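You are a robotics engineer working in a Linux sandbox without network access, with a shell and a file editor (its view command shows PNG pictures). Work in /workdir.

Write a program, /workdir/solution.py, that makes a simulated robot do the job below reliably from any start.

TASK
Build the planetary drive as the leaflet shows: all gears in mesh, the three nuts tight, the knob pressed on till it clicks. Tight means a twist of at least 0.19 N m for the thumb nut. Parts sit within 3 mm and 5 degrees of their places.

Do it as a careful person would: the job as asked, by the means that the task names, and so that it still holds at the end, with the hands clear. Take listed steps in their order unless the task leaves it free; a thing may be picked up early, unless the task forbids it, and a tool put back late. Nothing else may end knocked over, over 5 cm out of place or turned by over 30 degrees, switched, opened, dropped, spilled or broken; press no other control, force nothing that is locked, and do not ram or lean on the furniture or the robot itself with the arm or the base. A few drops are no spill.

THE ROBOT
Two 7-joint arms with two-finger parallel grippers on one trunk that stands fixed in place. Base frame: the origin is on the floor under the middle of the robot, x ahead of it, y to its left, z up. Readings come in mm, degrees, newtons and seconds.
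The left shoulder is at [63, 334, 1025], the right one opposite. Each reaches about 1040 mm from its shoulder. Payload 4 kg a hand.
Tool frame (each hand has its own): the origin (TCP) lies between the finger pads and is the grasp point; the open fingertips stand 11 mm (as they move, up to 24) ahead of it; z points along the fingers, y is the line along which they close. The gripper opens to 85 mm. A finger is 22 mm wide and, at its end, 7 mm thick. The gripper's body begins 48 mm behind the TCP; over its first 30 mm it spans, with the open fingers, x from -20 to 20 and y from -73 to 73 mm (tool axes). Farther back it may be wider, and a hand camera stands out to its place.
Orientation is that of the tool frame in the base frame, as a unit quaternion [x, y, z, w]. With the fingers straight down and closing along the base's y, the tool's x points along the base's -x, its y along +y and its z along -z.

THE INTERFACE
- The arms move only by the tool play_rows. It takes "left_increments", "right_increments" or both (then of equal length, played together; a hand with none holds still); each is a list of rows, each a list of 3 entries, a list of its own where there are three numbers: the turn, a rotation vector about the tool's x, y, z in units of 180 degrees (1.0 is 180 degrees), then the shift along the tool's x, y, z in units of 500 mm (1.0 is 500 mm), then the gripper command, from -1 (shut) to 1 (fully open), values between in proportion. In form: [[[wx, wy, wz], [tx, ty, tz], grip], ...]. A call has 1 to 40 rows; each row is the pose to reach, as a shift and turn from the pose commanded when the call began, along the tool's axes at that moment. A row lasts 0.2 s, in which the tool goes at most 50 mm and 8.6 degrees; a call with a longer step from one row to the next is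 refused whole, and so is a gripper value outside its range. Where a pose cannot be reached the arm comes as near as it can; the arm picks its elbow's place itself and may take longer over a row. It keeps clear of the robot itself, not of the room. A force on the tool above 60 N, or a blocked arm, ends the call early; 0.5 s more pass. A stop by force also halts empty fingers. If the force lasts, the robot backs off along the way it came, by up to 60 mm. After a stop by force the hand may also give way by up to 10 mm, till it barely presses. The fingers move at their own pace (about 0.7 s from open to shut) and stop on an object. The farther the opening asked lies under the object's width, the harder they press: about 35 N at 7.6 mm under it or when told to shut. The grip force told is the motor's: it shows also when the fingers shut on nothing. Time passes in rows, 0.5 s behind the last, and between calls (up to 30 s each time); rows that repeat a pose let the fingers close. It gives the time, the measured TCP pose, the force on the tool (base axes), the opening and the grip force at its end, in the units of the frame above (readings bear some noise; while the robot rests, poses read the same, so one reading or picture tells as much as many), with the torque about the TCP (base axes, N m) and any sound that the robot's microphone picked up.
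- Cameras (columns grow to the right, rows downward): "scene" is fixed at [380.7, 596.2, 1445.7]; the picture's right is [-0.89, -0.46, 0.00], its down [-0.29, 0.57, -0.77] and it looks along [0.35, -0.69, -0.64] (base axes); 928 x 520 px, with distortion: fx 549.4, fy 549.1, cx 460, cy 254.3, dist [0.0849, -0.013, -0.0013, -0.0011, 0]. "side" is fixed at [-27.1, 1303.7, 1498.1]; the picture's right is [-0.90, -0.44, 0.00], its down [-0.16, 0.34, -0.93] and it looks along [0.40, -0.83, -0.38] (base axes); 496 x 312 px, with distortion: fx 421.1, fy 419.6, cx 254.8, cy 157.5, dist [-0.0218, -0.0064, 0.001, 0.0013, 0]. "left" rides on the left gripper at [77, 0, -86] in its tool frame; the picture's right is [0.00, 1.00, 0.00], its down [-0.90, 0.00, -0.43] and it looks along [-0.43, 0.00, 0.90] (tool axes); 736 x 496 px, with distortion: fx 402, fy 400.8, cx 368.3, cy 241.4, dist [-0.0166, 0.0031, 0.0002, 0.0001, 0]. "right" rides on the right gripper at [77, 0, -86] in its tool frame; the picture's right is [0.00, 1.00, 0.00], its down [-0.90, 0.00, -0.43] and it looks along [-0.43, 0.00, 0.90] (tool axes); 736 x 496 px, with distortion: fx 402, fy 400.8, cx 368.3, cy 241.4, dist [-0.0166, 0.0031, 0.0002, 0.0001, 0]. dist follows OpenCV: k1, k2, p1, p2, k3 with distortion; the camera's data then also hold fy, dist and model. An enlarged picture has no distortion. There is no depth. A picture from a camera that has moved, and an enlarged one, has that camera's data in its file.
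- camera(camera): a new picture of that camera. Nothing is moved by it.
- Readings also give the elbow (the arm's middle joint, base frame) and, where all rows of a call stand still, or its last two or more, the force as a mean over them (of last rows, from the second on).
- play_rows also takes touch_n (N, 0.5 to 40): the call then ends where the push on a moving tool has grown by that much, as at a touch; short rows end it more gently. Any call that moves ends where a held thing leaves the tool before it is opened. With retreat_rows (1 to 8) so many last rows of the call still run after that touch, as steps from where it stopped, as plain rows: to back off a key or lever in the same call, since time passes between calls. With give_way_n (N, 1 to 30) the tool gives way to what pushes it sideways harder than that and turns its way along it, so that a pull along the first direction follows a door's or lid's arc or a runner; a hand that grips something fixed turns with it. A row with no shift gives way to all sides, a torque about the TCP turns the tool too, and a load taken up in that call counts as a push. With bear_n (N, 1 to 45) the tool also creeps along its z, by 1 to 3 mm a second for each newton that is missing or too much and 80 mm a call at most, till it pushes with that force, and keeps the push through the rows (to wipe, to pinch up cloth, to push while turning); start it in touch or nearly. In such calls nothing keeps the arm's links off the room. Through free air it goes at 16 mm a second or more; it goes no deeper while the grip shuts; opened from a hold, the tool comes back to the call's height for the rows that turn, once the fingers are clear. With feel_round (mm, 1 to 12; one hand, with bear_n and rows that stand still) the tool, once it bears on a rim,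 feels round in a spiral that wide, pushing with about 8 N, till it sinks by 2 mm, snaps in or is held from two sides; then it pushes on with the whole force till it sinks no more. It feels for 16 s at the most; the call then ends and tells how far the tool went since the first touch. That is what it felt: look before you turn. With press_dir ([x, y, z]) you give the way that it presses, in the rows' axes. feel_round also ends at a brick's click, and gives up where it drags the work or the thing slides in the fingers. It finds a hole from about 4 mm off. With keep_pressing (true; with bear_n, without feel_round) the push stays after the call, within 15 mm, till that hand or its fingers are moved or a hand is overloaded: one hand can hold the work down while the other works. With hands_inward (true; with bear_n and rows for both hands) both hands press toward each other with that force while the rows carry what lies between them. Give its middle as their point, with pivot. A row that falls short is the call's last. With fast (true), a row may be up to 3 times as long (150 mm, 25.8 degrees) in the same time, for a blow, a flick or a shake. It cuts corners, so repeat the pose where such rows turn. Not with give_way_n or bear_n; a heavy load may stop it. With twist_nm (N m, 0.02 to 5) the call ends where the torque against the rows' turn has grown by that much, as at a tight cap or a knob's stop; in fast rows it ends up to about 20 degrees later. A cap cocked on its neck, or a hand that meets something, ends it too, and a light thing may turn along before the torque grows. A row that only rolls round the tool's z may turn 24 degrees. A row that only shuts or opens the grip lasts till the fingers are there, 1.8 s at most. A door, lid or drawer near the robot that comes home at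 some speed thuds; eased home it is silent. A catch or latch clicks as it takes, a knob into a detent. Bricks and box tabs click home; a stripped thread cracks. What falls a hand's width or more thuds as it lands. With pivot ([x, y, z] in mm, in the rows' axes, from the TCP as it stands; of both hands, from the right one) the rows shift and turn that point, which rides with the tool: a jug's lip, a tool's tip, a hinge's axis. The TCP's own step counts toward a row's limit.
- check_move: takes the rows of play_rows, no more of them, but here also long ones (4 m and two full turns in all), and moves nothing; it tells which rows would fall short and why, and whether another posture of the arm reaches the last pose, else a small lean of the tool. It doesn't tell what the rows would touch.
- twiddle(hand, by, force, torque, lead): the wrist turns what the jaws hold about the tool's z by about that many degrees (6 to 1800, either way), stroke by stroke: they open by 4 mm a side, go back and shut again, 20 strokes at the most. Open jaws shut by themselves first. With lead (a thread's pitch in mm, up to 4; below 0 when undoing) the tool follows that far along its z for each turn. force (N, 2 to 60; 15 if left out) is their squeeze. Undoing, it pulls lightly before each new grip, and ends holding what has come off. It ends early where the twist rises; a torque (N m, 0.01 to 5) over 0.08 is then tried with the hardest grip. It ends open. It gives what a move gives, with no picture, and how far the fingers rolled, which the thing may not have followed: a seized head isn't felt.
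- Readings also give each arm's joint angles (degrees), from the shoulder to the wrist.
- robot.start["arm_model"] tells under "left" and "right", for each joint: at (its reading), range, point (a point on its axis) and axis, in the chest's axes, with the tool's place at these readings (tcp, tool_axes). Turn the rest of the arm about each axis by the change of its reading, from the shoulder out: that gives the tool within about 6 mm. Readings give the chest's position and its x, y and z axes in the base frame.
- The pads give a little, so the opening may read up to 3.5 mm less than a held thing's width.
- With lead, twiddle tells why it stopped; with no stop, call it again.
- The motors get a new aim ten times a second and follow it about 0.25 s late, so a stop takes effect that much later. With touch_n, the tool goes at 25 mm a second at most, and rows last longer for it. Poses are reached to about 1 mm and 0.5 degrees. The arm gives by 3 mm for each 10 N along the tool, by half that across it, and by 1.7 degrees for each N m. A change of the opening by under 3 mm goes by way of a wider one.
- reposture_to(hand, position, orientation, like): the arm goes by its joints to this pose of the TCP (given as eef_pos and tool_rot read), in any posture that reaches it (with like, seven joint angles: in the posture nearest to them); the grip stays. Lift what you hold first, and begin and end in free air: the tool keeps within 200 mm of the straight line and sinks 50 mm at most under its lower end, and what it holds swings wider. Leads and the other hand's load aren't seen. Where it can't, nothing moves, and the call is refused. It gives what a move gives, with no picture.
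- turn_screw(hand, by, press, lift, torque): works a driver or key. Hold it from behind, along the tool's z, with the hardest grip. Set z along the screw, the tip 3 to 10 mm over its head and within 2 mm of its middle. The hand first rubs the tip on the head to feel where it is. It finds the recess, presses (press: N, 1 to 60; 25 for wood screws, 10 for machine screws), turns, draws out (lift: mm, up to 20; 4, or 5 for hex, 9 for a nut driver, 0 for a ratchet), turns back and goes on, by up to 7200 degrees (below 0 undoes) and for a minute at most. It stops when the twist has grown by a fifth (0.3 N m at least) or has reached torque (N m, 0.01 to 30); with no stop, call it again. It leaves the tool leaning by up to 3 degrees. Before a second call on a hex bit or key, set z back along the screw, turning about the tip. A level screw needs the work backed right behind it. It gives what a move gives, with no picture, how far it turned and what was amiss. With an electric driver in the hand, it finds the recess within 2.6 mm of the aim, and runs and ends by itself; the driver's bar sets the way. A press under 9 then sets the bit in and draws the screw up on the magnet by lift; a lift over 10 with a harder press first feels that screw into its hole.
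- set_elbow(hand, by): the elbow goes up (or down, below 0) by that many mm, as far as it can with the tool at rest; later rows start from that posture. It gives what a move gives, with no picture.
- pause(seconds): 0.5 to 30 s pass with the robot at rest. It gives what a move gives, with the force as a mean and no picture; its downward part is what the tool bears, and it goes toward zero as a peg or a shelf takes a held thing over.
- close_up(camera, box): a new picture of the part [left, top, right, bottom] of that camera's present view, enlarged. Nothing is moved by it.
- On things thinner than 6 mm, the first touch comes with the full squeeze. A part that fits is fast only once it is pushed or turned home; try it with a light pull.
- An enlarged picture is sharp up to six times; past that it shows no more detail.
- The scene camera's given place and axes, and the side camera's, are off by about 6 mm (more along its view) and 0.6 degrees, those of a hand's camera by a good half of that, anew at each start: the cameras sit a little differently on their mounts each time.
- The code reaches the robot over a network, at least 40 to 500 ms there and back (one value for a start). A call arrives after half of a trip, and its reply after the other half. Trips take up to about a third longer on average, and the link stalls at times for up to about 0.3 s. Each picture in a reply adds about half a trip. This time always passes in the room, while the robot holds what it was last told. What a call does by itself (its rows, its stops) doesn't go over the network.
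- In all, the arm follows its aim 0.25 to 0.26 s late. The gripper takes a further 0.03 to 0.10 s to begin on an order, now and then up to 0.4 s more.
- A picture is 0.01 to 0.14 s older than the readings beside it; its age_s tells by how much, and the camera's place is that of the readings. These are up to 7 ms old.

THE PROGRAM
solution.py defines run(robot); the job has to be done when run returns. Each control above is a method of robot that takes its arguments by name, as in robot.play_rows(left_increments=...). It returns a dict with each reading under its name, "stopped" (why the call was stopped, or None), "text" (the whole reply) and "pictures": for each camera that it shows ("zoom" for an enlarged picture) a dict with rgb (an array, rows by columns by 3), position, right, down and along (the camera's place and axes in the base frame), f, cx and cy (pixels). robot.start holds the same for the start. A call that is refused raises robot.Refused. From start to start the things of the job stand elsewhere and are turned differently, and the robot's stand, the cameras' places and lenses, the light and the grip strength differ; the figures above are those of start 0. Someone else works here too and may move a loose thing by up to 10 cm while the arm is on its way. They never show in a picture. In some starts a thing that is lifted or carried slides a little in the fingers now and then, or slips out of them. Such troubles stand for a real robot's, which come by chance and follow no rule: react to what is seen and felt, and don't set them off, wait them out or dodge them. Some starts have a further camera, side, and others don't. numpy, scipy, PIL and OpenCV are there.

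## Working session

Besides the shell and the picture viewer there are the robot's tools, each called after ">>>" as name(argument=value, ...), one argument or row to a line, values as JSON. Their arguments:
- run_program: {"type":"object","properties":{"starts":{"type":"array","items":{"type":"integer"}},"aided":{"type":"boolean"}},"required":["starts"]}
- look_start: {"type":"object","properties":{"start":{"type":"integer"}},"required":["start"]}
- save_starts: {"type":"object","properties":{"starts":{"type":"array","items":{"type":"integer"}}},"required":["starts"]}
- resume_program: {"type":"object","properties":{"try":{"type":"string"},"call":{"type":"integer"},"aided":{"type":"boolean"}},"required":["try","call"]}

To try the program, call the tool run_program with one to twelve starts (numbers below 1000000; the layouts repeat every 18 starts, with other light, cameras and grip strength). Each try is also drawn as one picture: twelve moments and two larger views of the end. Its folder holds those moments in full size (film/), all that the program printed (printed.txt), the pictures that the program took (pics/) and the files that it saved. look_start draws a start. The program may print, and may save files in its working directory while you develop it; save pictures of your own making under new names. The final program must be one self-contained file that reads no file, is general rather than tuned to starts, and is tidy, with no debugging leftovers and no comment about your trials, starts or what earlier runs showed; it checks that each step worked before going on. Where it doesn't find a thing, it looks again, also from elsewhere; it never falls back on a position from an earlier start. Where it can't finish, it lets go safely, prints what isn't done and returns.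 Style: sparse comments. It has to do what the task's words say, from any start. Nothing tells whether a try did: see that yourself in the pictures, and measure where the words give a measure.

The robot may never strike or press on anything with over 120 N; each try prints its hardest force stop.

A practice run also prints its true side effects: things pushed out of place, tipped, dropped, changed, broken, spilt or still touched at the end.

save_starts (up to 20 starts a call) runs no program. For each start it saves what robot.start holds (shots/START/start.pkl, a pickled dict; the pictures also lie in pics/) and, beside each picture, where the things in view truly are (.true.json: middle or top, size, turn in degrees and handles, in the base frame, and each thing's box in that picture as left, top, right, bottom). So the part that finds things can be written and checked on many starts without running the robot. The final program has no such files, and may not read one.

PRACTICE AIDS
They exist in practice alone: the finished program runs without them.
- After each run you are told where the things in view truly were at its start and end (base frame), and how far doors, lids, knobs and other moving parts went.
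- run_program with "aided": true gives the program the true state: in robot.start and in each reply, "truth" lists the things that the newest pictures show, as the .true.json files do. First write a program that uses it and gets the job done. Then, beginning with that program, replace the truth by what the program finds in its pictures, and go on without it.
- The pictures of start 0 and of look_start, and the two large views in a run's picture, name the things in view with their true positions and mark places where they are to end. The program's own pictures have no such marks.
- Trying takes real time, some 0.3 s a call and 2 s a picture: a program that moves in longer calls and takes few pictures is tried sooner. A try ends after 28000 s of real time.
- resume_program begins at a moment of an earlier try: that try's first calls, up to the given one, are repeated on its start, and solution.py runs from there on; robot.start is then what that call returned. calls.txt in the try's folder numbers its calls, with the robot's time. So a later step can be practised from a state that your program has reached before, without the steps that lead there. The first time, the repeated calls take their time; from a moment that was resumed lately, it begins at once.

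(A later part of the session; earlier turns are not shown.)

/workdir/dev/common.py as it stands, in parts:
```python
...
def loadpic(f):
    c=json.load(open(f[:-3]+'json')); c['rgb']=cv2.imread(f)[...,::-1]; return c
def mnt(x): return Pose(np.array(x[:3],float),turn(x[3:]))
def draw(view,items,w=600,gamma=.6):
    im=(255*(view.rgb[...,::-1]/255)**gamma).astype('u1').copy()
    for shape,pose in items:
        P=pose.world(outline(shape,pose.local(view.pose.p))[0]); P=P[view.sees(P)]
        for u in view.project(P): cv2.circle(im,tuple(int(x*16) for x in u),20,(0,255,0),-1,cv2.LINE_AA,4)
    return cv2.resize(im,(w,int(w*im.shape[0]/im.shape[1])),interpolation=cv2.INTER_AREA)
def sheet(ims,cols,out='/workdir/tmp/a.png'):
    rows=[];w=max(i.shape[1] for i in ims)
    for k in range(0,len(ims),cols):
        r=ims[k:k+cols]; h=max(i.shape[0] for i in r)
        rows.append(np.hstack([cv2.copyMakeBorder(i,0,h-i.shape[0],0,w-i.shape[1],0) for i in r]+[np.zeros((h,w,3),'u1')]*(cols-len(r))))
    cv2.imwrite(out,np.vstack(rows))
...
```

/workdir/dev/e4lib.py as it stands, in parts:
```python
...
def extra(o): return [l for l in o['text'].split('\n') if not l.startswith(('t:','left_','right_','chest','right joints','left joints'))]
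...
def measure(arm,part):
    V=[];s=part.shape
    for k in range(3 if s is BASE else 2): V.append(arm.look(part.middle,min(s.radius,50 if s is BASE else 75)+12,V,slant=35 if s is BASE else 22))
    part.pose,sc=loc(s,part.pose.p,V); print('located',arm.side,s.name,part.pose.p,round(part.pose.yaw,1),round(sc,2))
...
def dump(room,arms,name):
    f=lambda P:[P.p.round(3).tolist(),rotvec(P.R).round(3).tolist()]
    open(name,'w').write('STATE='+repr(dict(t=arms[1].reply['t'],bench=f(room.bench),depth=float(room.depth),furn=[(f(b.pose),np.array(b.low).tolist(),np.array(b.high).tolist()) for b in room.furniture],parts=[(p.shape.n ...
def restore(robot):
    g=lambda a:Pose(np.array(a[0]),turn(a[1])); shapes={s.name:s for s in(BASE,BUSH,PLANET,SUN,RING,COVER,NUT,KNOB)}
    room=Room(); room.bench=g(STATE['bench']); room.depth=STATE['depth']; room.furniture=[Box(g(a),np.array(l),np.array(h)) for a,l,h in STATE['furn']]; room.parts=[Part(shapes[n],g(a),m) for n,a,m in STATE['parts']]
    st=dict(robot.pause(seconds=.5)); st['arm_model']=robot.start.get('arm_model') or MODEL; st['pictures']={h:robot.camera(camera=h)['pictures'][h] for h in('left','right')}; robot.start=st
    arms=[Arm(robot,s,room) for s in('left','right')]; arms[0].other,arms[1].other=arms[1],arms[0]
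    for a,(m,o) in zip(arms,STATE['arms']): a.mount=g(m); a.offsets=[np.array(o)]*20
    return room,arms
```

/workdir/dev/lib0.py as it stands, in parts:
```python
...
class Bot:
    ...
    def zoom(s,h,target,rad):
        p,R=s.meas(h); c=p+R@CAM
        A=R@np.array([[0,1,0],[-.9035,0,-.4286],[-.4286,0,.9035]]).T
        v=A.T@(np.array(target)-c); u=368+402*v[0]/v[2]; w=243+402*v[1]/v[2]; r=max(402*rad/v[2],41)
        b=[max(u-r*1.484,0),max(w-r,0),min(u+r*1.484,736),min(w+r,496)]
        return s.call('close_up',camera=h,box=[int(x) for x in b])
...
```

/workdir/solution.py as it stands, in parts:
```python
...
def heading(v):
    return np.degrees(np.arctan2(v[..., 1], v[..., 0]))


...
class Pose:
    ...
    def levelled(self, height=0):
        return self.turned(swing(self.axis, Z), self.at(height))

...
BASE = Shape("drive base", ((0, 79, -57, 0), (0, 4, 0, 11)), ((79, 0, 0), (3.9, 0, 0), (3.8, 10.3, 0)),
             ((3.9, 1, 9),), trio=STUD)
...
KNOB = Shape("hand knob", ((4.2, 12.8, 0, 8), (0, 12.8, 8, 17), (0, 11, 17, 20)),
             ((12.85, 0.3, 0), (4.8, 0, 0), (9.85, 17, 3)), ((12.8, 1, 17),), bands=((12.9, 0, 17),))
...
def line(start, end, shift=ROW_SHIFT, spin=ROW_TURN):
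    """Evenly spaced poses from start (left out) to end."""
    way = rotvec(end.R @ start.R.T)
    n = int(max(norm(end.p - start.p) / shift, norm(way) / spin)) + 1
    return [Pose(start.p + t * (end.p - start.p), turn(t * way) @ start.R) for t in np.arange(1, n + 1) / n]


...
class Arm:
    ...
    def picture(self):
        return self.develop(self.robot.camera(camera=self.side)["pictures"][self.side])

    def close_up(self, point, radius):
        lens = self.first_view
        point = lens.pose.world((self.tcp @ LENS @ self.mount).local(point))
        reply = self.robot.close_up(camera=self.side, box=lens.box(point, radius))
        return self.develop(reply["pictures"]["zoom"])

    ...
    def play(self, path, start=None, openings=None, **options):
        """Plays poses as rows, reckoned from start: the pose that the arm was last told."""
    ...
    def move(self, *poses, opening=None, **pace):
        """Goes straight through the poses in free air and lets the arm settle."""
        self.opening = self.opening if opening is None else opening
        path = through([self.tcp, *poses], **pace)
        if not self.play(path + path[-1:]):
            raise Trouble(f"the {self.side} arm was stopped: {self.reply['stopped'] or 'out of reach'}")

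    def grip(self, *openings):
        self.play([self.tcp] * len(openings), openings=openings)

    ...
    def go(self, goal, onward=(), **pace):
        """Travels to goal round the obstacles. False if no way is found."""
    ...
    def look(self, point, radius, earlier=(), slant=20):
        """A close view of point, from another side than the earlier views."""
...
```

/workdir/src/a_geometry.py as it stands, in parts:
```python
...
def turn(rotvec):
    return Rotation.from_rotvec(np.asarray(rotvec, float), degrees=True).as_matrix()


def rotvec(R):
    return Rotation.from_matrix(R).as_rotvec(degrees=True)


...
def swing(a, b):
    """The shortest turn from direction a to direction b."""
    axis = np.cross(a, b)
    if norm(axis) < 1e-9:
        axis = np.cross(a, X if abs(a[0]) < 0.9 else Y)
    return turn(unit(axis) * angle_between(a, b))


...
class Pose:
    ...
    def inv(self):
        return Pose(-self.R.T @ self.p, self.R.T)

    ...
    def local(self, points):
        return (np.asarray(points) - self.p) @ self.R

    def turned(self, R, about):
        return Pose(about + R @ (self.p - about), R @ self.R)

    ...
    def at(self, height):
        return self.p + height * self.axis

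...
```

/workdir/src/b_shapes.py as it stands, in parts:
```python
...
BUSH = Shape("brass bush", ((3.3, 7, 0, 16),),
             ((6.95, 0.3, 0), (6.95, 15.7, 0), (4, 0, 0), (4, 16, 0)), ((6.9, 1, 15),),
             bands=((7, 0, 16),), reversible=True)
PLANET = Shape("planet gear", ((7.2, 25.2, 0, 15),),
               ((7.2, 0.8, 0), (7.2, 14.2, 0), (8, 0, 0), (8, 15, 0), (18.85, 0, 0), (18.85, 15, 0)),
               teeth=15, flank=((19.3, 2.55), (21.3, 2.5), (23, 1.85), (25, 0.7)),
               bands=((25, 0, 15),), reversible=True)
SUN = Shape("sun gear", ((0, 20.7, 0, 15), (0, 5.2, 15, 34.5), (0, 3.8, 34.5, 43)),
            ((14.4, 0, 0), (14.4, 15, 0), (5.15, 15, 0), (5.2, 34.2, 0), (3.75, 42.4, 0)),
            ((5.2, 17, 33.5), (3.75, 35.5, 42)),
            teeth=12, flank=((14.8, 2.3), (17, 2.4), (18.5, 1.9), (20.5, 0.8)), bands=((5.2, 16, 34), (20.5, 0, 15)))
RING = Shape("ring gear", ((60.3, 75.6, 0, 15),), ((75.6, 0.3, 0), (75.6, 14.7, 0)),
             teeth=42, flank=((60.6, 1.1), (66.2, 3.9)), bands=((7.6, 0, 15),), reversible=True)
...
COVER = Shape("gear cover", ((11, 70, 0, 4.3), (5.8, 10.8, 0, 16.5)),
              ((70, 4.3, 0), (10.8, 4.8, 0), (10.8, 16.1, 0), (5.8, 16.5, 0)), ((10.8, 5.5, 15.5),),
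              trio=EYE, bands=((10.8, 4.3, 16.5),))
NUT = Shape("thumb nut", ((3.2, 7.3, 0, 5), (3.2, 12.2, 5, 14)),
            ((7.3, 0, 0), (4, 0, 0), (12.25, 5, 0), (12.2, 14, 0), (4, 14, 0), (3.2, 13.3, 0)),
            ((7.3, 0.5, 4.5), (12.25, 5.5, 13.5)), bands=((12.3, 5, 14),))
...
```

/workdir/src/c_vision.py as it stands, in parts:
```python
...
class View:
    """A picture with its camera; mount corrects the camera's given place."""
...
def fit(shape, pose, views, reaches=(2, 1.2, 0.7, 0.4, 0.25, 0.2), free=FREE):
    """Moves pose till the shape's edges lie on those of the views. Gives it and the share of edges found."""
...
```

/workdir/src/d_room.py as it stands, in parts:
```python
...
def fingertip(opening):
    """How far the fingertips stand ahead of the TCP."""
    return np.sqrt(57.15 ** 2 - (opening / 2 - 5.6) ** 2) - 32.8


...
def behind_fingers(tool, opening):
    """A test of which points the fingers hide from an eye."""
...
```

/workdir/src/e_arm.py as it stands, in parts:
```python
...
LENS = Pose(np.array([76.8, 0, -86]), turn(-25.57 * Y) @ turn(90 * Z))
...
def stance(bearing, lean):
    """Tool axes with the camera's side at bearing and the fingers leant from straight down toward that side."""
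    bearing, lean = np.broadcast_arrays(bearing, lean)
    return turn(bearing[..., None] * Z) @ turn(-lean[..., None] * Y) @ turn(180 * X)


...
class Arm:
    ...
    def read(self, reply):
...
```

>>> resume_program(
  try="007_start15",
  call=290,
  aided=true,
)

```text
start 15: the program crashed; ended at 969 s after 63 calls; force stops 0; side effects: drive nut1 is still touched; picture: runs/010_start15/film.png
truly, at the start (base frame, mm): drive base middle [736.0, -74.0, 783.0], turned -89.0 degrees; brass bush middle [629.0, 7.0, 748.0], turned 111.0 degrees; planet gear middle [729.0, 269.0, 755.0], turned -125.0 degrees; brass bush middle [575.0, -138.0, 748.0], turned -6.0 degrees; planet gear middle [536.0, 44.0, 747.0], turned -49.0 degrees; brass bush middle [705.0, 36.0, 748.0], turned 110.0 degrees; planet gear middle [560.0, 285.0, 747.0], turned -174.0 degrees; sun gear middle [561.0, -268.0, 762.0], turned -161.0 degrees; ring gear middle [735.0, 138.0, 755.0], turned -90.0 degrees; gear cover middle [720.0, -400.0, 756.0], turned 135.0 degrees; thumb nut middle [618.0, -122.0, 747.0], turned -40.0 degrees; thumb nut middle [557.0, -180.0, 747.0], turned -89.0 degrees; thumb nut middle [740.0, -257.0, 755.0], turned -82.0 degrees; hand knob middle [571.0, -68.0, 750.0], turned 55.0 degrees; ring gear board middle [707.0, 185.0, 744.0], turned -90.0 degrees; new pinion middle [677.0, 410.0, 754.0], turned -90.0 degrees
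truly, at the end (base frame, mm): drive base middle [727.0, -73.0, 783.0], turned -90.0 degrees; planet gear middle [767.0, -74.0, 805.0], turned -72.0 degrees; brass bush middle [707.0, -38.0, 806.0], turned -9.0 degrees; planet gear middle [708.0, -38.0, 805.0], turned 24.0 degrees; planet gear middle [707.0, -108.0, 805.0], turned 120.0 degrees; sun gear middle [727.0, -73.0, 820.0], turned -121.0 degrees; ring gear middle [728.0, -74.0, 805.0], turned -47.0 degrees; gear cover middle [727.0, -73.0, 823.0], turned 150.0 degrees; thumb nut middle [706.0, -108.0, 826.0], turned -61.0 degrees; thumb nut middle [767.0, -73.0, 828.0], turned -56.0 degrees; thumb nut middle [740.0, -257.0, 755.0], turned -82.0 degrees; hand knob middle [571.0, -68.0, 750.0], turned 55.0 degrees; leaflet middle [950.0, -30.0, 873.0], turned -89.0 degrees; sun gear board middle [707.0, -305.0, 744.0], turned -90.0 degrees; ring gear board middle [707.0, 185.0, 744.0], turned -90.0 degrees; knurled nut middle [636.0, 600.0, 830.0], turned -90.0 degrees
.3 -109 [ 0.25 -0.45  0.73] [ 6.  -0.2  1.8] [ 0.06 -0.12  0.06] 24.8 []
      [-0.45 -0.92 -0.67] [3.87 0.52 1.46] 25.0 
8 855.9 -110 [ 0.05 -0.05 -0.66] [ 3.6 -0.5  0.6] [ 0.08 -0.12  0.  ] 25.0 []
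      [-0.25  0.98  1.24] [ 3.51 -0.15  0.54] 24.7 [([736.0, -74.0, 783.0], -89.0), ([776.0, -73.0, 830.0], 85.0)]
9 867.0 -110 [ 0.45 -0.75  1.34] [ 4.3 -1.3  2.8] [ 0.12 -0.19 -0.01] 24.7 []
      [-0.05  0.88 -0.66] [3.37 0.62 1.4 ] 25.1 
10 877.4 -110 [-0.45 -0.25 -0.35] [ 6.9 -0.5  1.5] [ 0.08 -0.17  0.06] 25.0 []
      [-0.25  0.08  0.25] [3.01 0.12 1.41] 25.0 
11 887.7 -110 [ 0.55 -0.85  0.35] [ 7.1 -0.6  1.7] [-0.02 -0.11  0.06] 25.0 []
      [-0.25  0.98  0.15] [4.1  0.22 2.03] 25.3 
12 898.2 -109 [ 1.05 -1.25  0.16] [ 6.7 -1.3  2.2] [ 0.01 -0.18  0.03] 25.3 []
      [0.15 2.18 0.06] [5.41 1.31 0.73] 25.2 [([736.0, -74.0, 783.0], -89.0), ([776.0, -73.0, 829.0], 88.0)]
13 909.3 -109 [ 1.05 -2.15  0.36] [11.3 -1.   2.5] [ 0.14 -0.21  0.05] 25.2 []
      [-0.05  2.68  1.16] [9.18 1.23 0.81] 25.2 
14 919.7 -110 [ 1.25 -3.65  1.37] [12.4 -5.3  4.6] [ 0.   -0.28  0.03] 25.2 []
      [-0.55  1.38 -1.83] [10.58  0.74  1.44] 25.0 
15 930.2 -109 [ 0.55 -5.45 -1.93] [11.  -5.2  2.8] [ 0.11 -0.32  0.04] 24.7 []
      [-0.45  4.28  0.37] [ 9.01 -0.19 -0.31] 24.7 
16 940.6 -110 [ 0.65 -7.05  0.48] [ 8.4 -9.4  3.1] [-0.01 -0.25  0.04] 24.7 []
      [-3.15  8.78 -1.02] [ 6.6  -1.19  0.23] 24.7 [([770.0, -76.0, 829.0], 30.0)]
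17 951.6 -111 [ 0.45 -6.75 -1.21] [ 6.6 -9.   1.7] [ 0.09 -0.24  0.02] 24.7 []
      [-6.35  9.78 -0.81] [-2.5  -0.11  0.47] 24.7 
18 962.4 -111 [-0.05 -6.25 -0.91] [-10.4  -4.9   1.5] [0.19 0.09 0.01] 24.7 []
      [-5.75 12.38  1.49] [-10.54   4.03   2.3 ] 24.7 
Traceback (most recent call last):
  File "solution.py", line 1078, in run
    ok=A.play(path[1:]+path[-1:],twist_nm=.3)
  File "solution.py", line 658, in play
    self.read(self.robot.play_rows(**{self.side + "_increments": rows}, **options))
              ~~~~~~~~~~~~~~~~~~~~^^^^^^^^^^^^^^^^^^^^^^^^^^^^^^^^^^^^^^^^^^^^^^^^
Refused: row 1 steps farther than a row can; nothing moved
```

```bash
cd /workdir && cat runs/010_start15/printed.txt | cut -c1-200
```

```text
located right thumb nut [ 557.15 -180.27  740.89] -0.0 0.73
[ inf  inf  inf  inf  inf  inf  inf  inf 0.13 0.13 0.13 0.13 0.13 0.13 0.13 0.24 0.66  inf  inf  inf  inf  inf  inf  inf]
width 24.6
 nut-seat [-222.5  -108.3   -42.36] tilt 10.2 0.66
 nut-seat [-0.35  1.34 41.3 ] tilt 5.6 0.61
 nut-seat [-0.93 -0.42 15.98] tilt 1.3 0.61
down [-0.25 -0.32  7.84] [-0.4  0.6  0. ] [ 0.05  0.   -0.06]
 nut-seat [ 0.53 -1.07  7.7 ] tilt 4.8 0.61
0 772.9 -110 [-0.15 -0.15 -0.61] [-2.5 -2.4  0.9] [ 0.13 -0.01 -0.06] 24.5 []
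      [0.15 1.18 0.09] [ 0.07 -0.14  0.15] 25.0 [([736.0, -74.0, 783.0], -89.0), ([776.0, -73.0, 832.0], -139.0)]
1 783.5 -111 [ 1.05 -0.95 -0.  ] [ 2.1 -0.6  1.1] [ 0.2  -0.17 -0.04] 25.0 []
      [-0.25 -0.22 -0.3 ] [ 0.94 -0.63  0.25] 25.0 
2 793.6 -110 [ 0.15 -0.15 -0.1 ] [ 2.  -2.8  0.5] [ 0.   -0.09 -0.05] 25.0 []
      [0.15 0.58 0.  ] [0.35 0.15 0.12] 24.7 
3 803.6 -110 [ 0.85 -0.85  0.01] [ 4.3 -0.1 -0.3] [ 0.04 -0.04  0.05] 24.3 []
      [-0.05 -0.22  0.11] [ 1.81  0.21 -0.16] 25.4 
4 814.0 -110 [ 0.55 -0.55  0.41] [ 4.3 -0.4  0.7] [-0.04 -0.06  0.05] 25.4 []
      [-0.35  0.48  0.01] [ 2.62 -0.08  0.31] 25.4 [([736.0, -74.0, 783.0], -89.0), ([776.0, -73.0, 831.0], 141.0)]
5 824.8 -109 [ 0.75 -0.65  0.02] [ 2.9 -1.8  0.8] [ 0.19 -0.17  0.01] 25.4 []
      [-0.05  0.48  0.02] [3.37 0.12 0.21] 24.7 
6 834.8 -110 [ 0.65 -0.95  0.02] [ 8.9 -0.6  0.4] [ 0.06 -0.14  0.05] 24.7 []
      [0.05 1.48 0.52] [ 4.36 -0.25 -0.04] 25.0 
7 845.3 -109 [ 0.25 -0.45  0.73] [ 6.  -0.2  1.8] [ 0.06 -0.12  0.06] 24.8 []
      [-0.45 -0.92 -0.67] [3.87 0.52 1.46] 25.0 
8 855.9 -110 [ 0.05 -0.05 -0.66] [ 3.6 -0.5  0.6] [ 0.08 -0.12  0.  ] 25.0 []
      [-0.25  0.98  1.24] [ 3.51 -0.15  0.54] 24.7 [([736.0, -74.0, 783.0], -89.0), ([776.0, -73.0, 830.0], 85.0)]
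9 867.0 -110 [ 0.45 -0.75  1.34] [ 4.3 -1.3  2.8] [ 0.12 -0.19 -0.01] 24.7 []
      [-0.05  0.88 -0.66] [3.37 0.62 1.4 ] 25.1 
10 877.4 -110 [-0.45 -0.25 -0.35] [ 6.9 -0.5  1.5] [ 0.08 -0.17  0.06] 25.0 []
      [-0.25  0.08  0.25] [3.01 0.12 1.41] 25.0 
11 887.7 -110 [ 0.55 -0.85  0.35] [ 7.1 -0.6  1.7] [-0.02 -0.11  0.06] 25.0 []
      [-0.25  0.98  0.15] [4.1  0.22 2.03] 25.3 
12 898.2 -109 [ 1.05 -1.25  0.16] [ 6.7 -1.3  2.2] [ 0.01 -0.18  0.03] 25.3 []
      [0.15 2.18 0.06] [5.41 1.31 0.73] 25.2 [([736.0, -74.0, 783.0], -89.0), ([776.0, -73.0, 829.0], 88.0)]
13 909.3 -109 [ 1.05 -2.15  0.36] [11.3 -1.   2.5] [ 0.14 -0.21  0.05] 25.2 []
      [-0.05  2.68  1.16] [9.18 1.23 0.81] 25.2 
14 919.7 -110 [ 1.25 -3.65  1.37] [12.4 -5.3  4.6] [ 0.   -0.28  0.03] 25.2 []
      [-0.55  1.38 -1.83] [10.58  0.74  1.44] 25.0 
15 930.2 -109 [ 0.55 -5.45 -1.93] [11.  -5.2  2.8] [ 0.11 -0.32  0.04] 24.7 []
      [-0.45  4.28  0.37] [ 9.01 -0.19 -0.31] 24.7 
16 940.6 -110 [ 0.65 -7.05  0.48] [ 8.4 -9.4  3.1] [-0.01 -0.25  0.04] 24.7 []
      [-3.15  8.78 -1.02] [ 6.6  -1.19  0.23] 24.7 [([770.0, -76.0, 829.0], 30.0)]
17 951.6 -111 [ 0.45 -6.75 -1.21] [ 6.6 -9.   1.7] [ 0.09 -0.24  0.02] 24.7 []
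      [-6.35  9.78 -0.81] [-2.5  -0.11  0.47] 24.7 
18 962.4 -111 [-0.05 -6.25 -0.91] [-10.4  -4.9   1.5] [0.19 0.09 0.01] 24.7 []
      [-5.75 12.38  1.49] [-10.54   4.03   2.3 ] 24.7 
Traceback (most recent call last):
  File "solution.py", line 1078, in run
    ok=A.play(path[1:]+path[-1:],twist_nm=.3)
  File "solution.py", line 658, in play
    self.read(self.robot.play_rows(**{self.side + "_increments": rows}, **options))
              ~~~~~~~~~~~~~~~~~~~~^^^^^^^^^^^^^^^^^^^^^^^^^^^^^^^^^^^^^^^^^^^^^^^^
Refused: row 1 steps farther than a row can; nothing moved
```

```bash
cd /workdir && ls runs/010_start15/pics/*zoom.png; cat > dev/an6.py <<'EOF'
exec(open('/workdir/dev/common.py').read())
fs=sorted(glob.glob('/workdir/runs/010_start15/pics/*zoom.png'))[-4:]
m=mnt([-0.721, 1.395, -3.922,-0.067, -0.006, -0.226]); ims=[]
for f in fs:
    v=View(loadpic(f),m); tcp=v.given@LENS.inv(); v.hidden=behind_fingers(tcp,24.6)
    R=stance(0.,20.); hold=Pose(6*Z-fingertip(24.5)*R[:,2],R).inv()
    for a in (-10,-5,0,5,10):
        g=tcp@hold; g=g.turned(turn(a*tcp.R[:,1]),g.at(9))
        P,sc=fit(NUT,g,[v]); print(a,tcp.local(P.at(9)),rotvec(swing((tcp@hold).axis,P.axis))@tcp.R,round(sc,2))
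        if a==0: ims.append(draw(v,[(NUT,P)],700))
sheet(ims,2)
EOF
python3 dev/an6.py
```

```text
runs/010_start15/pics/341_zoom.png
runs/010_start15/pics/346_zoom.png
runs/010_start15/pics/348_zoom.png
runs/010_start15/pics/354_zoom.png
runs/010_start15/pics/356_zoom.png
runs/010_start15/pics/358_zoom.png
runs/010_start15/pics/360_zoom.png
-10 [-1.5  -0.03 23.24] [  2.81 -10.5    1.02] 0.64
-5 [-1.5  -0.03 23.23] [  2.8  -10.49   1.02] 0.64
0 [-1.5  -0.02 23.25] [  2.79 -10.49   1.01] 0.65
5 [-1.45 -0.02 23.16] [  2.69 -10.51   0.98] 0.64
10 [-1.47 -0.02 23.2 ] [  2.74 -10.49   1.  ] 0.64
-10 [ 1.01  0.02 21.22] [-0.75  1.9  -0.27] 0.72
-5 [ 1.02  0.01 21.19] [-0.71  1.78 -0.26] 0.72
0 [ 1.04  0.01 21.17] [-0.79  1.7  -0.29] 0.72
5 [ 1.01  0.02 21.21] [-0.61  1.92 -0.22] 0.72
10 [ 1.01  0.01 21.2 ] [-0.59  1.9  -0.21] 0.72
-10 [-0.44 -0.09 22.12] [ 1.55 -8.02  0.56] 0.62
-5 [ 0.97  0.02 21.21] [0.05 2.12 0.02] 0.7
0 [ 0.98  0.02 21.21] [0.06 2.17 0.02] 0.7
5 [ 0.95  0.03 21.24] [-0.05  2.05 -0.02] 0.7
10 [ 0.95  0.03 21.23] [-0.02  2.04 -0.01] 0.7
-10 [-0.44 -0.01 22.12] [ 1.24 -7.31  0.45] 0.62
-5 [-0.48 -0.03 22.16] [ 1.37 -7.3   0.5 ] 0.62
0 [ 1.03  0.07 21.1 ] [-0.46  2.16 -0.17] 0.69
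5 [ 0.95  0.07 21.21] [-0.27  2.18 -0.1 ] 0.69
10 [ 1.01  0.07 21.14] [-0.4   2.2  -0.15] 0.69
```

View /workdir/tmp/a.png

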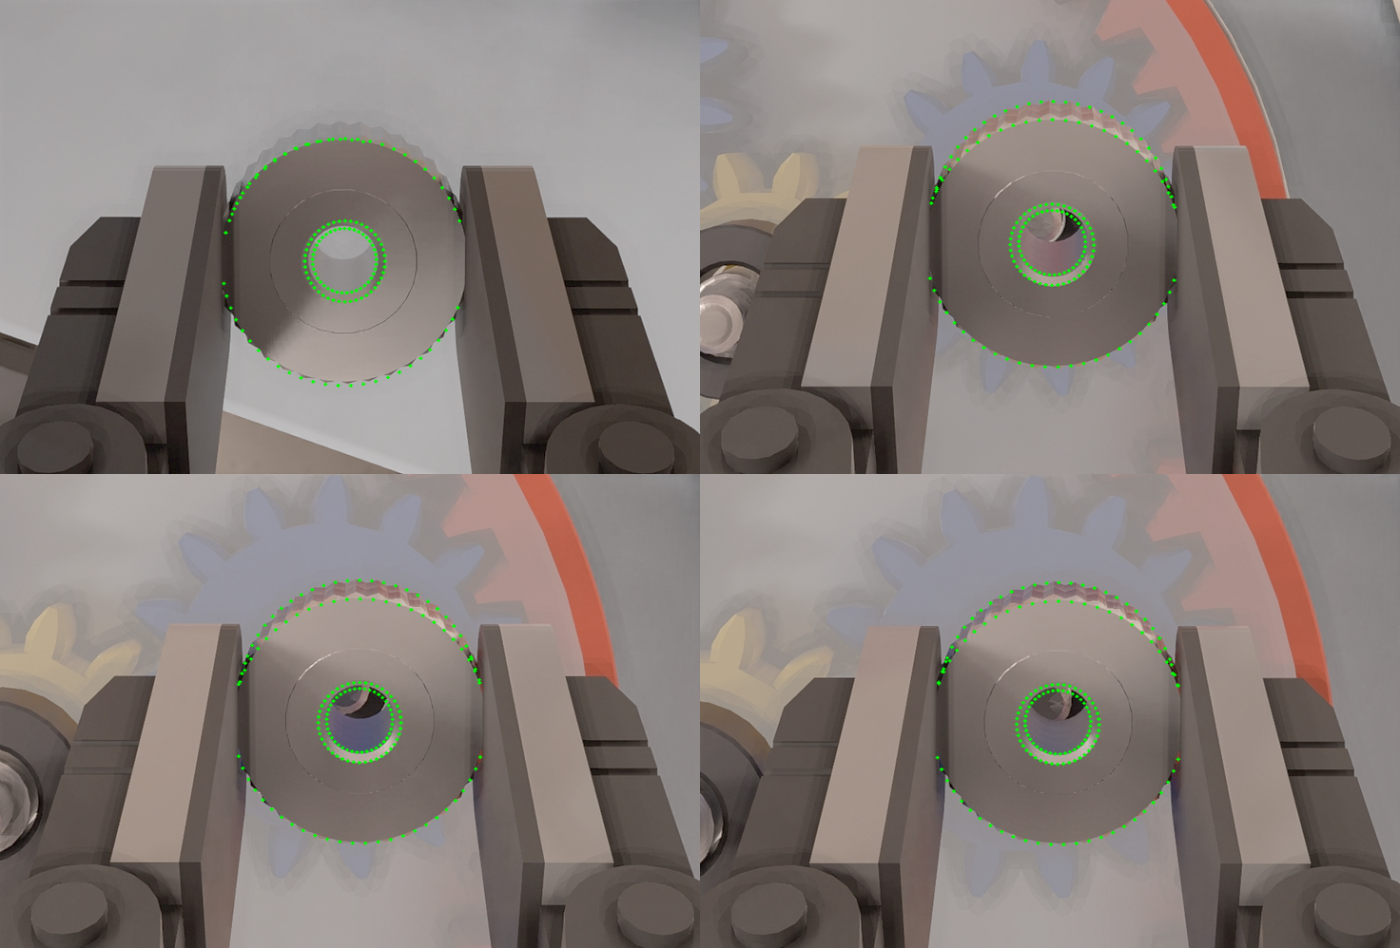

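```bash
cd /workdir && cat > dev/e8.py <<'EOF'
def run(robot):
    room,arms=restore(robot); L,A=arms
    get=lambda s:[p for p in room.parts if p.shape is s]
    base=get(BASE)[0]; B=base.pose
    part=get(KNOB)[0]; measure(A,part); s=KNOB
    seat=B@Pose(35.5*Z)
    R=stance(heading(seat.p-A.shoulder)+0.,8.)
    T=Pose(part.pose.p+4*Z-fingertip(25.6)*R[:,2],R)
    A.opening=37; room.parts.remove(part)
    assert A.go(T+45*Z,[T])
    A.picture(); cmd=A.tcp; out=[]
    for k,d in enumerate([0*X]*3+[.3*X,-.3*X]*2+[2*X,-2*X]*2+[10*Z,-10*Z]*4+[40*Z,-40*Z]*2+[0*X]*2):
        n=cmd+d; A.play([n,n],start=cmd); cmd=n; A.picture(); out.append(f'{d} {A.tcp.p-cmd.p} {rotvec(A.tcp.R@cmd.R.T)}')
    open('err.txt','w').write('\n'.join(out))
    A.move(T+20*Z); A.move(T,shift=8)
    A.grip(29,24,0,0); print('width',A.width)
    A.load=part; A.hold=A.tcp.inv()@part.pose; room.parts.append(part)
    A.move(A.tcp+40*Z,shift=15)
    def inhand(tag=''):
        g0=A.tcp@A.hold; v=A.close_up(g0.at(10),26)
        P,sc=fit(s,g0,[v]); A.hold=A.tcp.inv()@P; print(tag,'knob-seat',P.p-seat.p,'tilt',round(P.tilt,1),round(sc,2),g0.local(P.p)); return P
    inhand()
    place=Pose(seat.p,(A.tcp@A.hold).levelled().R)
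    T=place@A.hold.inv()
    assert A.go(T+40*Z,[T]); inhand(); A.move(place@A.hold.inv()+14*Z); inhand()
    T=place@A.hold.inv()
    for f in (3,4,4,4,4,4,4,4,4):
        A.play(line(A.tcp,T+-12*Z,shift=1),touch_n=f); print('down',A.tcp.p-T.p,A.force,[e[:60] for e in extra(A.reply)],[k for k in A.reply if not k.startswith(('left','right','chest'))]); inhand()
    A.grip(33,33)
    A.opening=36; A.move(A.tcp+50*Z,shift=15)
    part.pose=seat; part.mounted=True; A.load=None
    V=[]
    for k in range(2): V.append(A.look(part.middle,30,V,slant=70))
    print(fit(KNOB,seat,V)[0].p-seat.p)
    dump(room,arms,'state.py')
EOF
cat src/*.py dev/e4lib.py runs/007_start15/state.py dev/model15.py dev/e8.py > solution.py
```

```text
(no output)
```

>>> resume_program(
  try="007_start15",
  call=290,
  aided=true,
)

```text
start 15: the program ran to its end; ended at 851 s after 92 calls; force stops 0; side effects: none; picture: runs/011_start15/film.png
truly, at the start (base frame, mm): drive base middle [736.0, -74.0, 783.0], turned -89.0 degrees; brass bush middle [629.0, 7.0, 748.0], turned 111.0 degrees; planet gear middle [729.0, 269.0, 755.0], turned -125.0 degrees; brass bush middle [575.0, -138.0, 748.0], turned -6.0 degrees; planet gear middle [536.0, 44.0, 747.0], turned -49.0 degrees; brass bush middle [705.0, 36.0, 748.0], turned 110.0 degrees; planet gear middle [560.0, 285.0, 747.0], turned -174.0 degrees; sun gear middle [561.0, -268.0, 762.0], turned -161.0 degrees; ring gear middle [735.0, 138.0, 755.0], turned -90.0 degrees; gear cover middle [720.0, -400.0, 756.0], turned 135.0 degrees; thumb nut middle [618.0, -122.0, 747.0], turned -40.0 degrees; thumb nut middle [557.0, -180.0, 747.0], turned -89.0 degrees; thumb nut middle [740.0, -257.0, 755.0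], turned -82.0 degrees; hand knob middle [571.0, -68.0, 750.0], turned 55.0 degrees; ring gear board middle [707.0, 185.0, 744.0], turned -90.0 degrees; new pinion middle [677.0, 410.0, 754.0], turned -90.0 degrees
truly, at the end (base frame, mm): drive base middle [736.0, -74.0, 783.0], turned -89.0 degrees; brass bush middle [776.0, -74.0, 806.0], turned 13.0 degrees; planet gear middle [776.0, -73.0, 805.0], turned -71.0 degrees; brass bush middle [715.0, -39.0, 806.0], turned -8.0 degrees; planet gear middle [715.0, -39.0, 805.0], turned 26.0 degrees; brass bush middle [716.0, -109.0, 806.0], turned 112.0 degrees; planet gear middle [715.0, -109.0, 805.0], turned 121.0 degrees; sun gear middle [735.0, -73.0, 820.0], turned -120.0 degrees; ring gear middle [735.0, -75.0, 805.0], turned -46.0 degrees; gear cover middle [735.0, -74.0, 823.0], turned 151.0 degrees; thumb nut middle [716.0, -109.0, 826.0], turned -60.0 degrees; thumb nut middle [557.0, -180.0, 747.0], turned -89.0 degrees; thumb nut middle [740.0, -257.0, 755.0], turned -82.0 degrees; hand knob middle [735.0, -73.0, 842.0], turned 54.0 degrees; ring gear board middle [707.0, 185.0, 744.0], turned -90.0 degrees; leaflet middle [950.0, -30.0, 873.0], turned -89.0 degrees
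.58] 2.2 0.78
width 25.8
 knob-seat [-163.39    5.24  -54.17] tilt 3.4 0.98 [ 1.32 -1.29 -0.06]
 knob-seat [ 0.08 -0.37 42.24] tilt 3.0 0.95 [0.09 0.01 0.73]
 knob-seat [-0.16 -0.52 12.68] tilt 0.4 0.96 [0.21 0.04 0.47]
down [-0.58  0.43  6.75] [-0.1 -0.4 -0.6] ['stopped in row 11 (right hand): the force on the tool change'] ['stopped', 'text', 't', 'stopped in row 11 (right hand)', 'truth', 'pictures']
 knob-seat [-0.26  0.51  7.16] tilt 1.8 0.98 [ 0.39 -0.08  0.41]
down [0.33 0.43 0.04] [ 0.  -0.5  0.9] ['heard: snap', 'stopped in row 11 (right hand): the force on the tool change'] ['stopped', 'text', 't', 'heard', 'stopped in row 11 (right hand)', 'truth', 'pictures']
 knob-seat [3.59 1.49 5.32] tilt 1.9 0.52 [3.02 0.96 4.64]
down [ 0.12  0.13 -0.06] [0.7 0.4 1.3] ['stopped in row 5 (right hand): the force on the tool changed'] ['stopped', 'text', 't', 'stopped in row 5 (right hand)', 'truth', 'pictures']
 knob-seat [4.63 1.35 4.76] tilt 9.7 0.52 [ 1.11  0.05 -0.52]
down [ 0.12  0.13 -0.06] [ 0.7 -0.6  1.4] ['stopped in row 5 (right hand): the force on the tool changed'] ['stopped', 'text', 't', 'stopped in row 5 (right hand)', 'truth', 'pictures']
 knob-seat [5.37 0.08 5.97] tilt 11.3 0.59 [ 0.82 -1.45  0.97]
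down [ 0.22  0.13 -0.06] [ 0.9 -0.2  0.3] ['stopped in row 5 (right hand): the force on the tool changed'] ['stopped', 'text', 't', 'stopped in row 5 (right hand)', 'truth', 'pictures']
 knob-seat [ 6.11 -0.13  6.74] tilt 13.0 0.61 [ 0.63 -0.47  0.58]
down [ 0.62  0.62 -0.06] [ 1.  -0.5 -0.2] ['stopped in row 5 (right hand): the force on the tool changed'] ['stopped', 'text', 't', 'stopped in row 5 (right hand)', 'truth', 'pictures']
 knob-seat [5.21 0.34 5.24] tilt 9.5 0.67 [-1.59  0.44 -1.29]
down [ 0.22  0.52 -0.06] [ 0.3 -0.4  0.7] ['stopped in row 5 (right hand): the force on the tool changed'] ['stopped', 'text', 't', 'stopped in row 5 (right hand)', 'truth', 'pictures']
 knob-seat [5.47 0.17 5.95] tilt 11.2 0.64 [ 0.5  -0.65  0.35]
down [ 0.12  0.41 -0.07] [ 1.1 -0.9  1.9] ['stopped in row 5 (right hand): the force on the tool changed'] ['stopped', 'text', 't', 'stopped in row 5 (right hand)', 'truth', 'pictures']
 knob-seat [5.65 0.05 6.25] tilt 11.7 0.63 [ 0.11 -0.43  0.08]
down [ 0.22  0.51 -0.07] [-0.2 -0.2 -0.5] ['stopped in row 4 (right hand): the force on the tool changed'] ['stopped', 'text', 't', 'stopped in row 4 (right hand)', 'truth', 'pictures']
 knob-seat [5.53 0.23 5.99] tilt 11.2 0.64 [-0.29  0.01 -0.39]
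[-0.35 -0.48 -0.86]
```

```bash
cd /workdir && head -8 runs/011_start15/printed.txt | cut -c1-200; cat runs/011_start15/err.txt
```

```text
located right hand knob [570.67 -67.15 740.58] 2.2 0.78
width 25.8
 knob-seat [-163.39    5.24  -54.17] tilt 3.4 0.98 [ 1.32 -1.29 -0.06]
 knob-seat [ 0.08 -0.37 42.24] tilt 3.0 0.95 [0.09 0.01 0.73]
 knob-seat [-0.16 -0.52 12.68] tilt 0.4 0.96 [0.21 0.04 0.47]
down [-0.58  0.43  6.75] [-0.1 -0.4 -0.6] ['stopped in row 11 (right hand): the force on the tool change'] ['stopped', 'text', 't', 'stopped in row 11 (right hand)', 'truth', 'pictures']
 knob-seat [-0.26  0.51  7.16] tilt 1.8 0.98 [ 0.39 -0.08  0.41]
down [0.33 0.43 0.04] [ 0.  -0.5  0.9] ['heard: snap', 'stopped in row 11 (right hand): the force on the tool change'] ['stopped', 'text', 't', 'heard', 'stopped in row 11 (right hand)', 'truth', 'pic
[0. 0. 0.] [ 0.   -0.01  0.  ] [-0.    0.    0.01]
[0. 0. 0.] [-0.   -0.01  0.  ] [-0.    0.    0.01]
[0. 0. 0.] [-0.   -0.02  0.01] [-0.01  0.    0.01]
[0.3 0.  0. ] [-0.3  -0.01  0.  ] [-0.    0.    0.01]
[-0.3 -0.  -0. ] [-0.   -0.12 -1.29] [-0.02  0.   -0.01]
[0.3 0.  0. ] [-0.3  -0.12 -1.2 ] [-0.02 -0.   -0.01]
[-0.3 -0.  -0. ] [ 0.   -0.12 -1.2 ] [-0.02 -0.   -0.01]
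[2. 0. 0.] [-0.11 -0.85 -1.08] [-0.04  0.01 -0.01]
[-2. -0. -0.] [ 0.88 -0.2  -0.99] [-0.01  0.01 -0.01]
[2. 0. 0.] [ 1.25  0.06 -1.06] [-0.04  0.02 -0.02]
[-2. -0. -0.] [ 0.35 -0.61 -1.67] [-0.01  0.03 -0.  ]
[ 0.  0. 10.] [ 0.37 -0.55 -2.07] [-0.03  0.02  0.  ]
[ -0.  -0. -10.] [ 0.07 -0.53 -2.17] [-0.02  0.02 -0.01]
[ 0.  0. 10.] [-0.42 -0.94 -2.08] [-0.02  0.01  0.  ]
[ -0.  -0. -10.] [-0.87 -0.6  -1.96] [-0.01  0.03 -0.02]
[ 0.  0. 10.] [-0.31 -0.72 -1.79] [-0.02  0.   -0.  ]
[ -0.  -0. -10.] [-0.12 -0.82 -1.98] [-0.02  0.01 -0.01]
[ 0.  0. 10.] [-0.19 -1.11 -1.2 ] [-0.02 -0.01 -0.02]
[ -0.  -0. -10.] [-0.24 -0.33 -1.97] [-0.02  0.02  0.  ]
[ 0.  0. 40.] [-0.91 -0.61 -1.19] [-0.01  0.   -0.01]
[ -0.  -0. -40.] [-0.73 -1.55 -2.07] [-0.04  0.01 -0.01]
[ 0.  0. 40.] [-0.61  0.27 -2.39] [-0.01  0.01  0.01]
[ -0.  -0. -40.] [ 0.76  2.09 -1.87] [-0.02  0.02 -0.02]
[0. 0. 0.] [ 0.87  2.1  -1.78] [-0.01  0.01 -0.02]
[0. 0. 0.] [ 0.87  2.1  -1.78] [-0.01  0.01 -0.02]
```

```bash
cd /workdir && cat >> dev/common.py <<'EOF'
def unpack(d):
    g=Pose(*d['given']); pic=dict(rgb=cv2.imdecode(d['rgb'],1),position=g.p,right=g.R[:,0],down=g.R[:,1],along=g.R[:,2],f=d['focal'][0],fy=d['focal'][1],cx=d['centre'][0]+.5,cy=d['centre'][1]+.5,dist=d['dist'])
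    v=View(pic,g.inv()@Pose(*d['pose'])); v.hidden=behind_fingers(g@LENS.inv(),d['width']); v.side=d['side']; return v
def load(run):
    D=pickle.load(open(glob.glob(f'/workdir/runs/{run}*/data.pkl')[0],'rb'))
    D['survey']=[unpack(d) for d in D['survey']]; D['close']=[(t,[unpack(d) for d in V]) for t,V in D['close']]; D['bench']=Pose(*D['bench']); return D
SHAPES={s.name:s for s in(BASE,BUSH,PLANET,SUN,RING,COVER,NUT,KNOB)}
EOF
cat > dev/an7.py <<'EOF'
exec(open('/workdir/dev/common.py').read())
D=load(sys.argv[1]); print(len(D['survey']),[v.side[0] for v in D['survey']],D['bench'].p,D['truth'][0])
sheet([draw(v,[],400,1) for v in D['survey']],4)
EOF
python3 dev/an7.py 005
```

```text
20 ['l', 'l', 'l', 'l', 'l', 'l', 'l', 'l', 'l', 'l', 'l', 'r', 'r', 'r', 'r', 'r', 'r', 'r', 'r', 'r'] [ 515.31 -549.8   723.32] {'name': 'drive base', 'centre': [732.0, -110.0, 783.0], 'size': [158.0, 158.0, 87.0], 'yaw': -90.0, 'tilt': 0, 'foot_top_z': [740.0, 827.0]}
```

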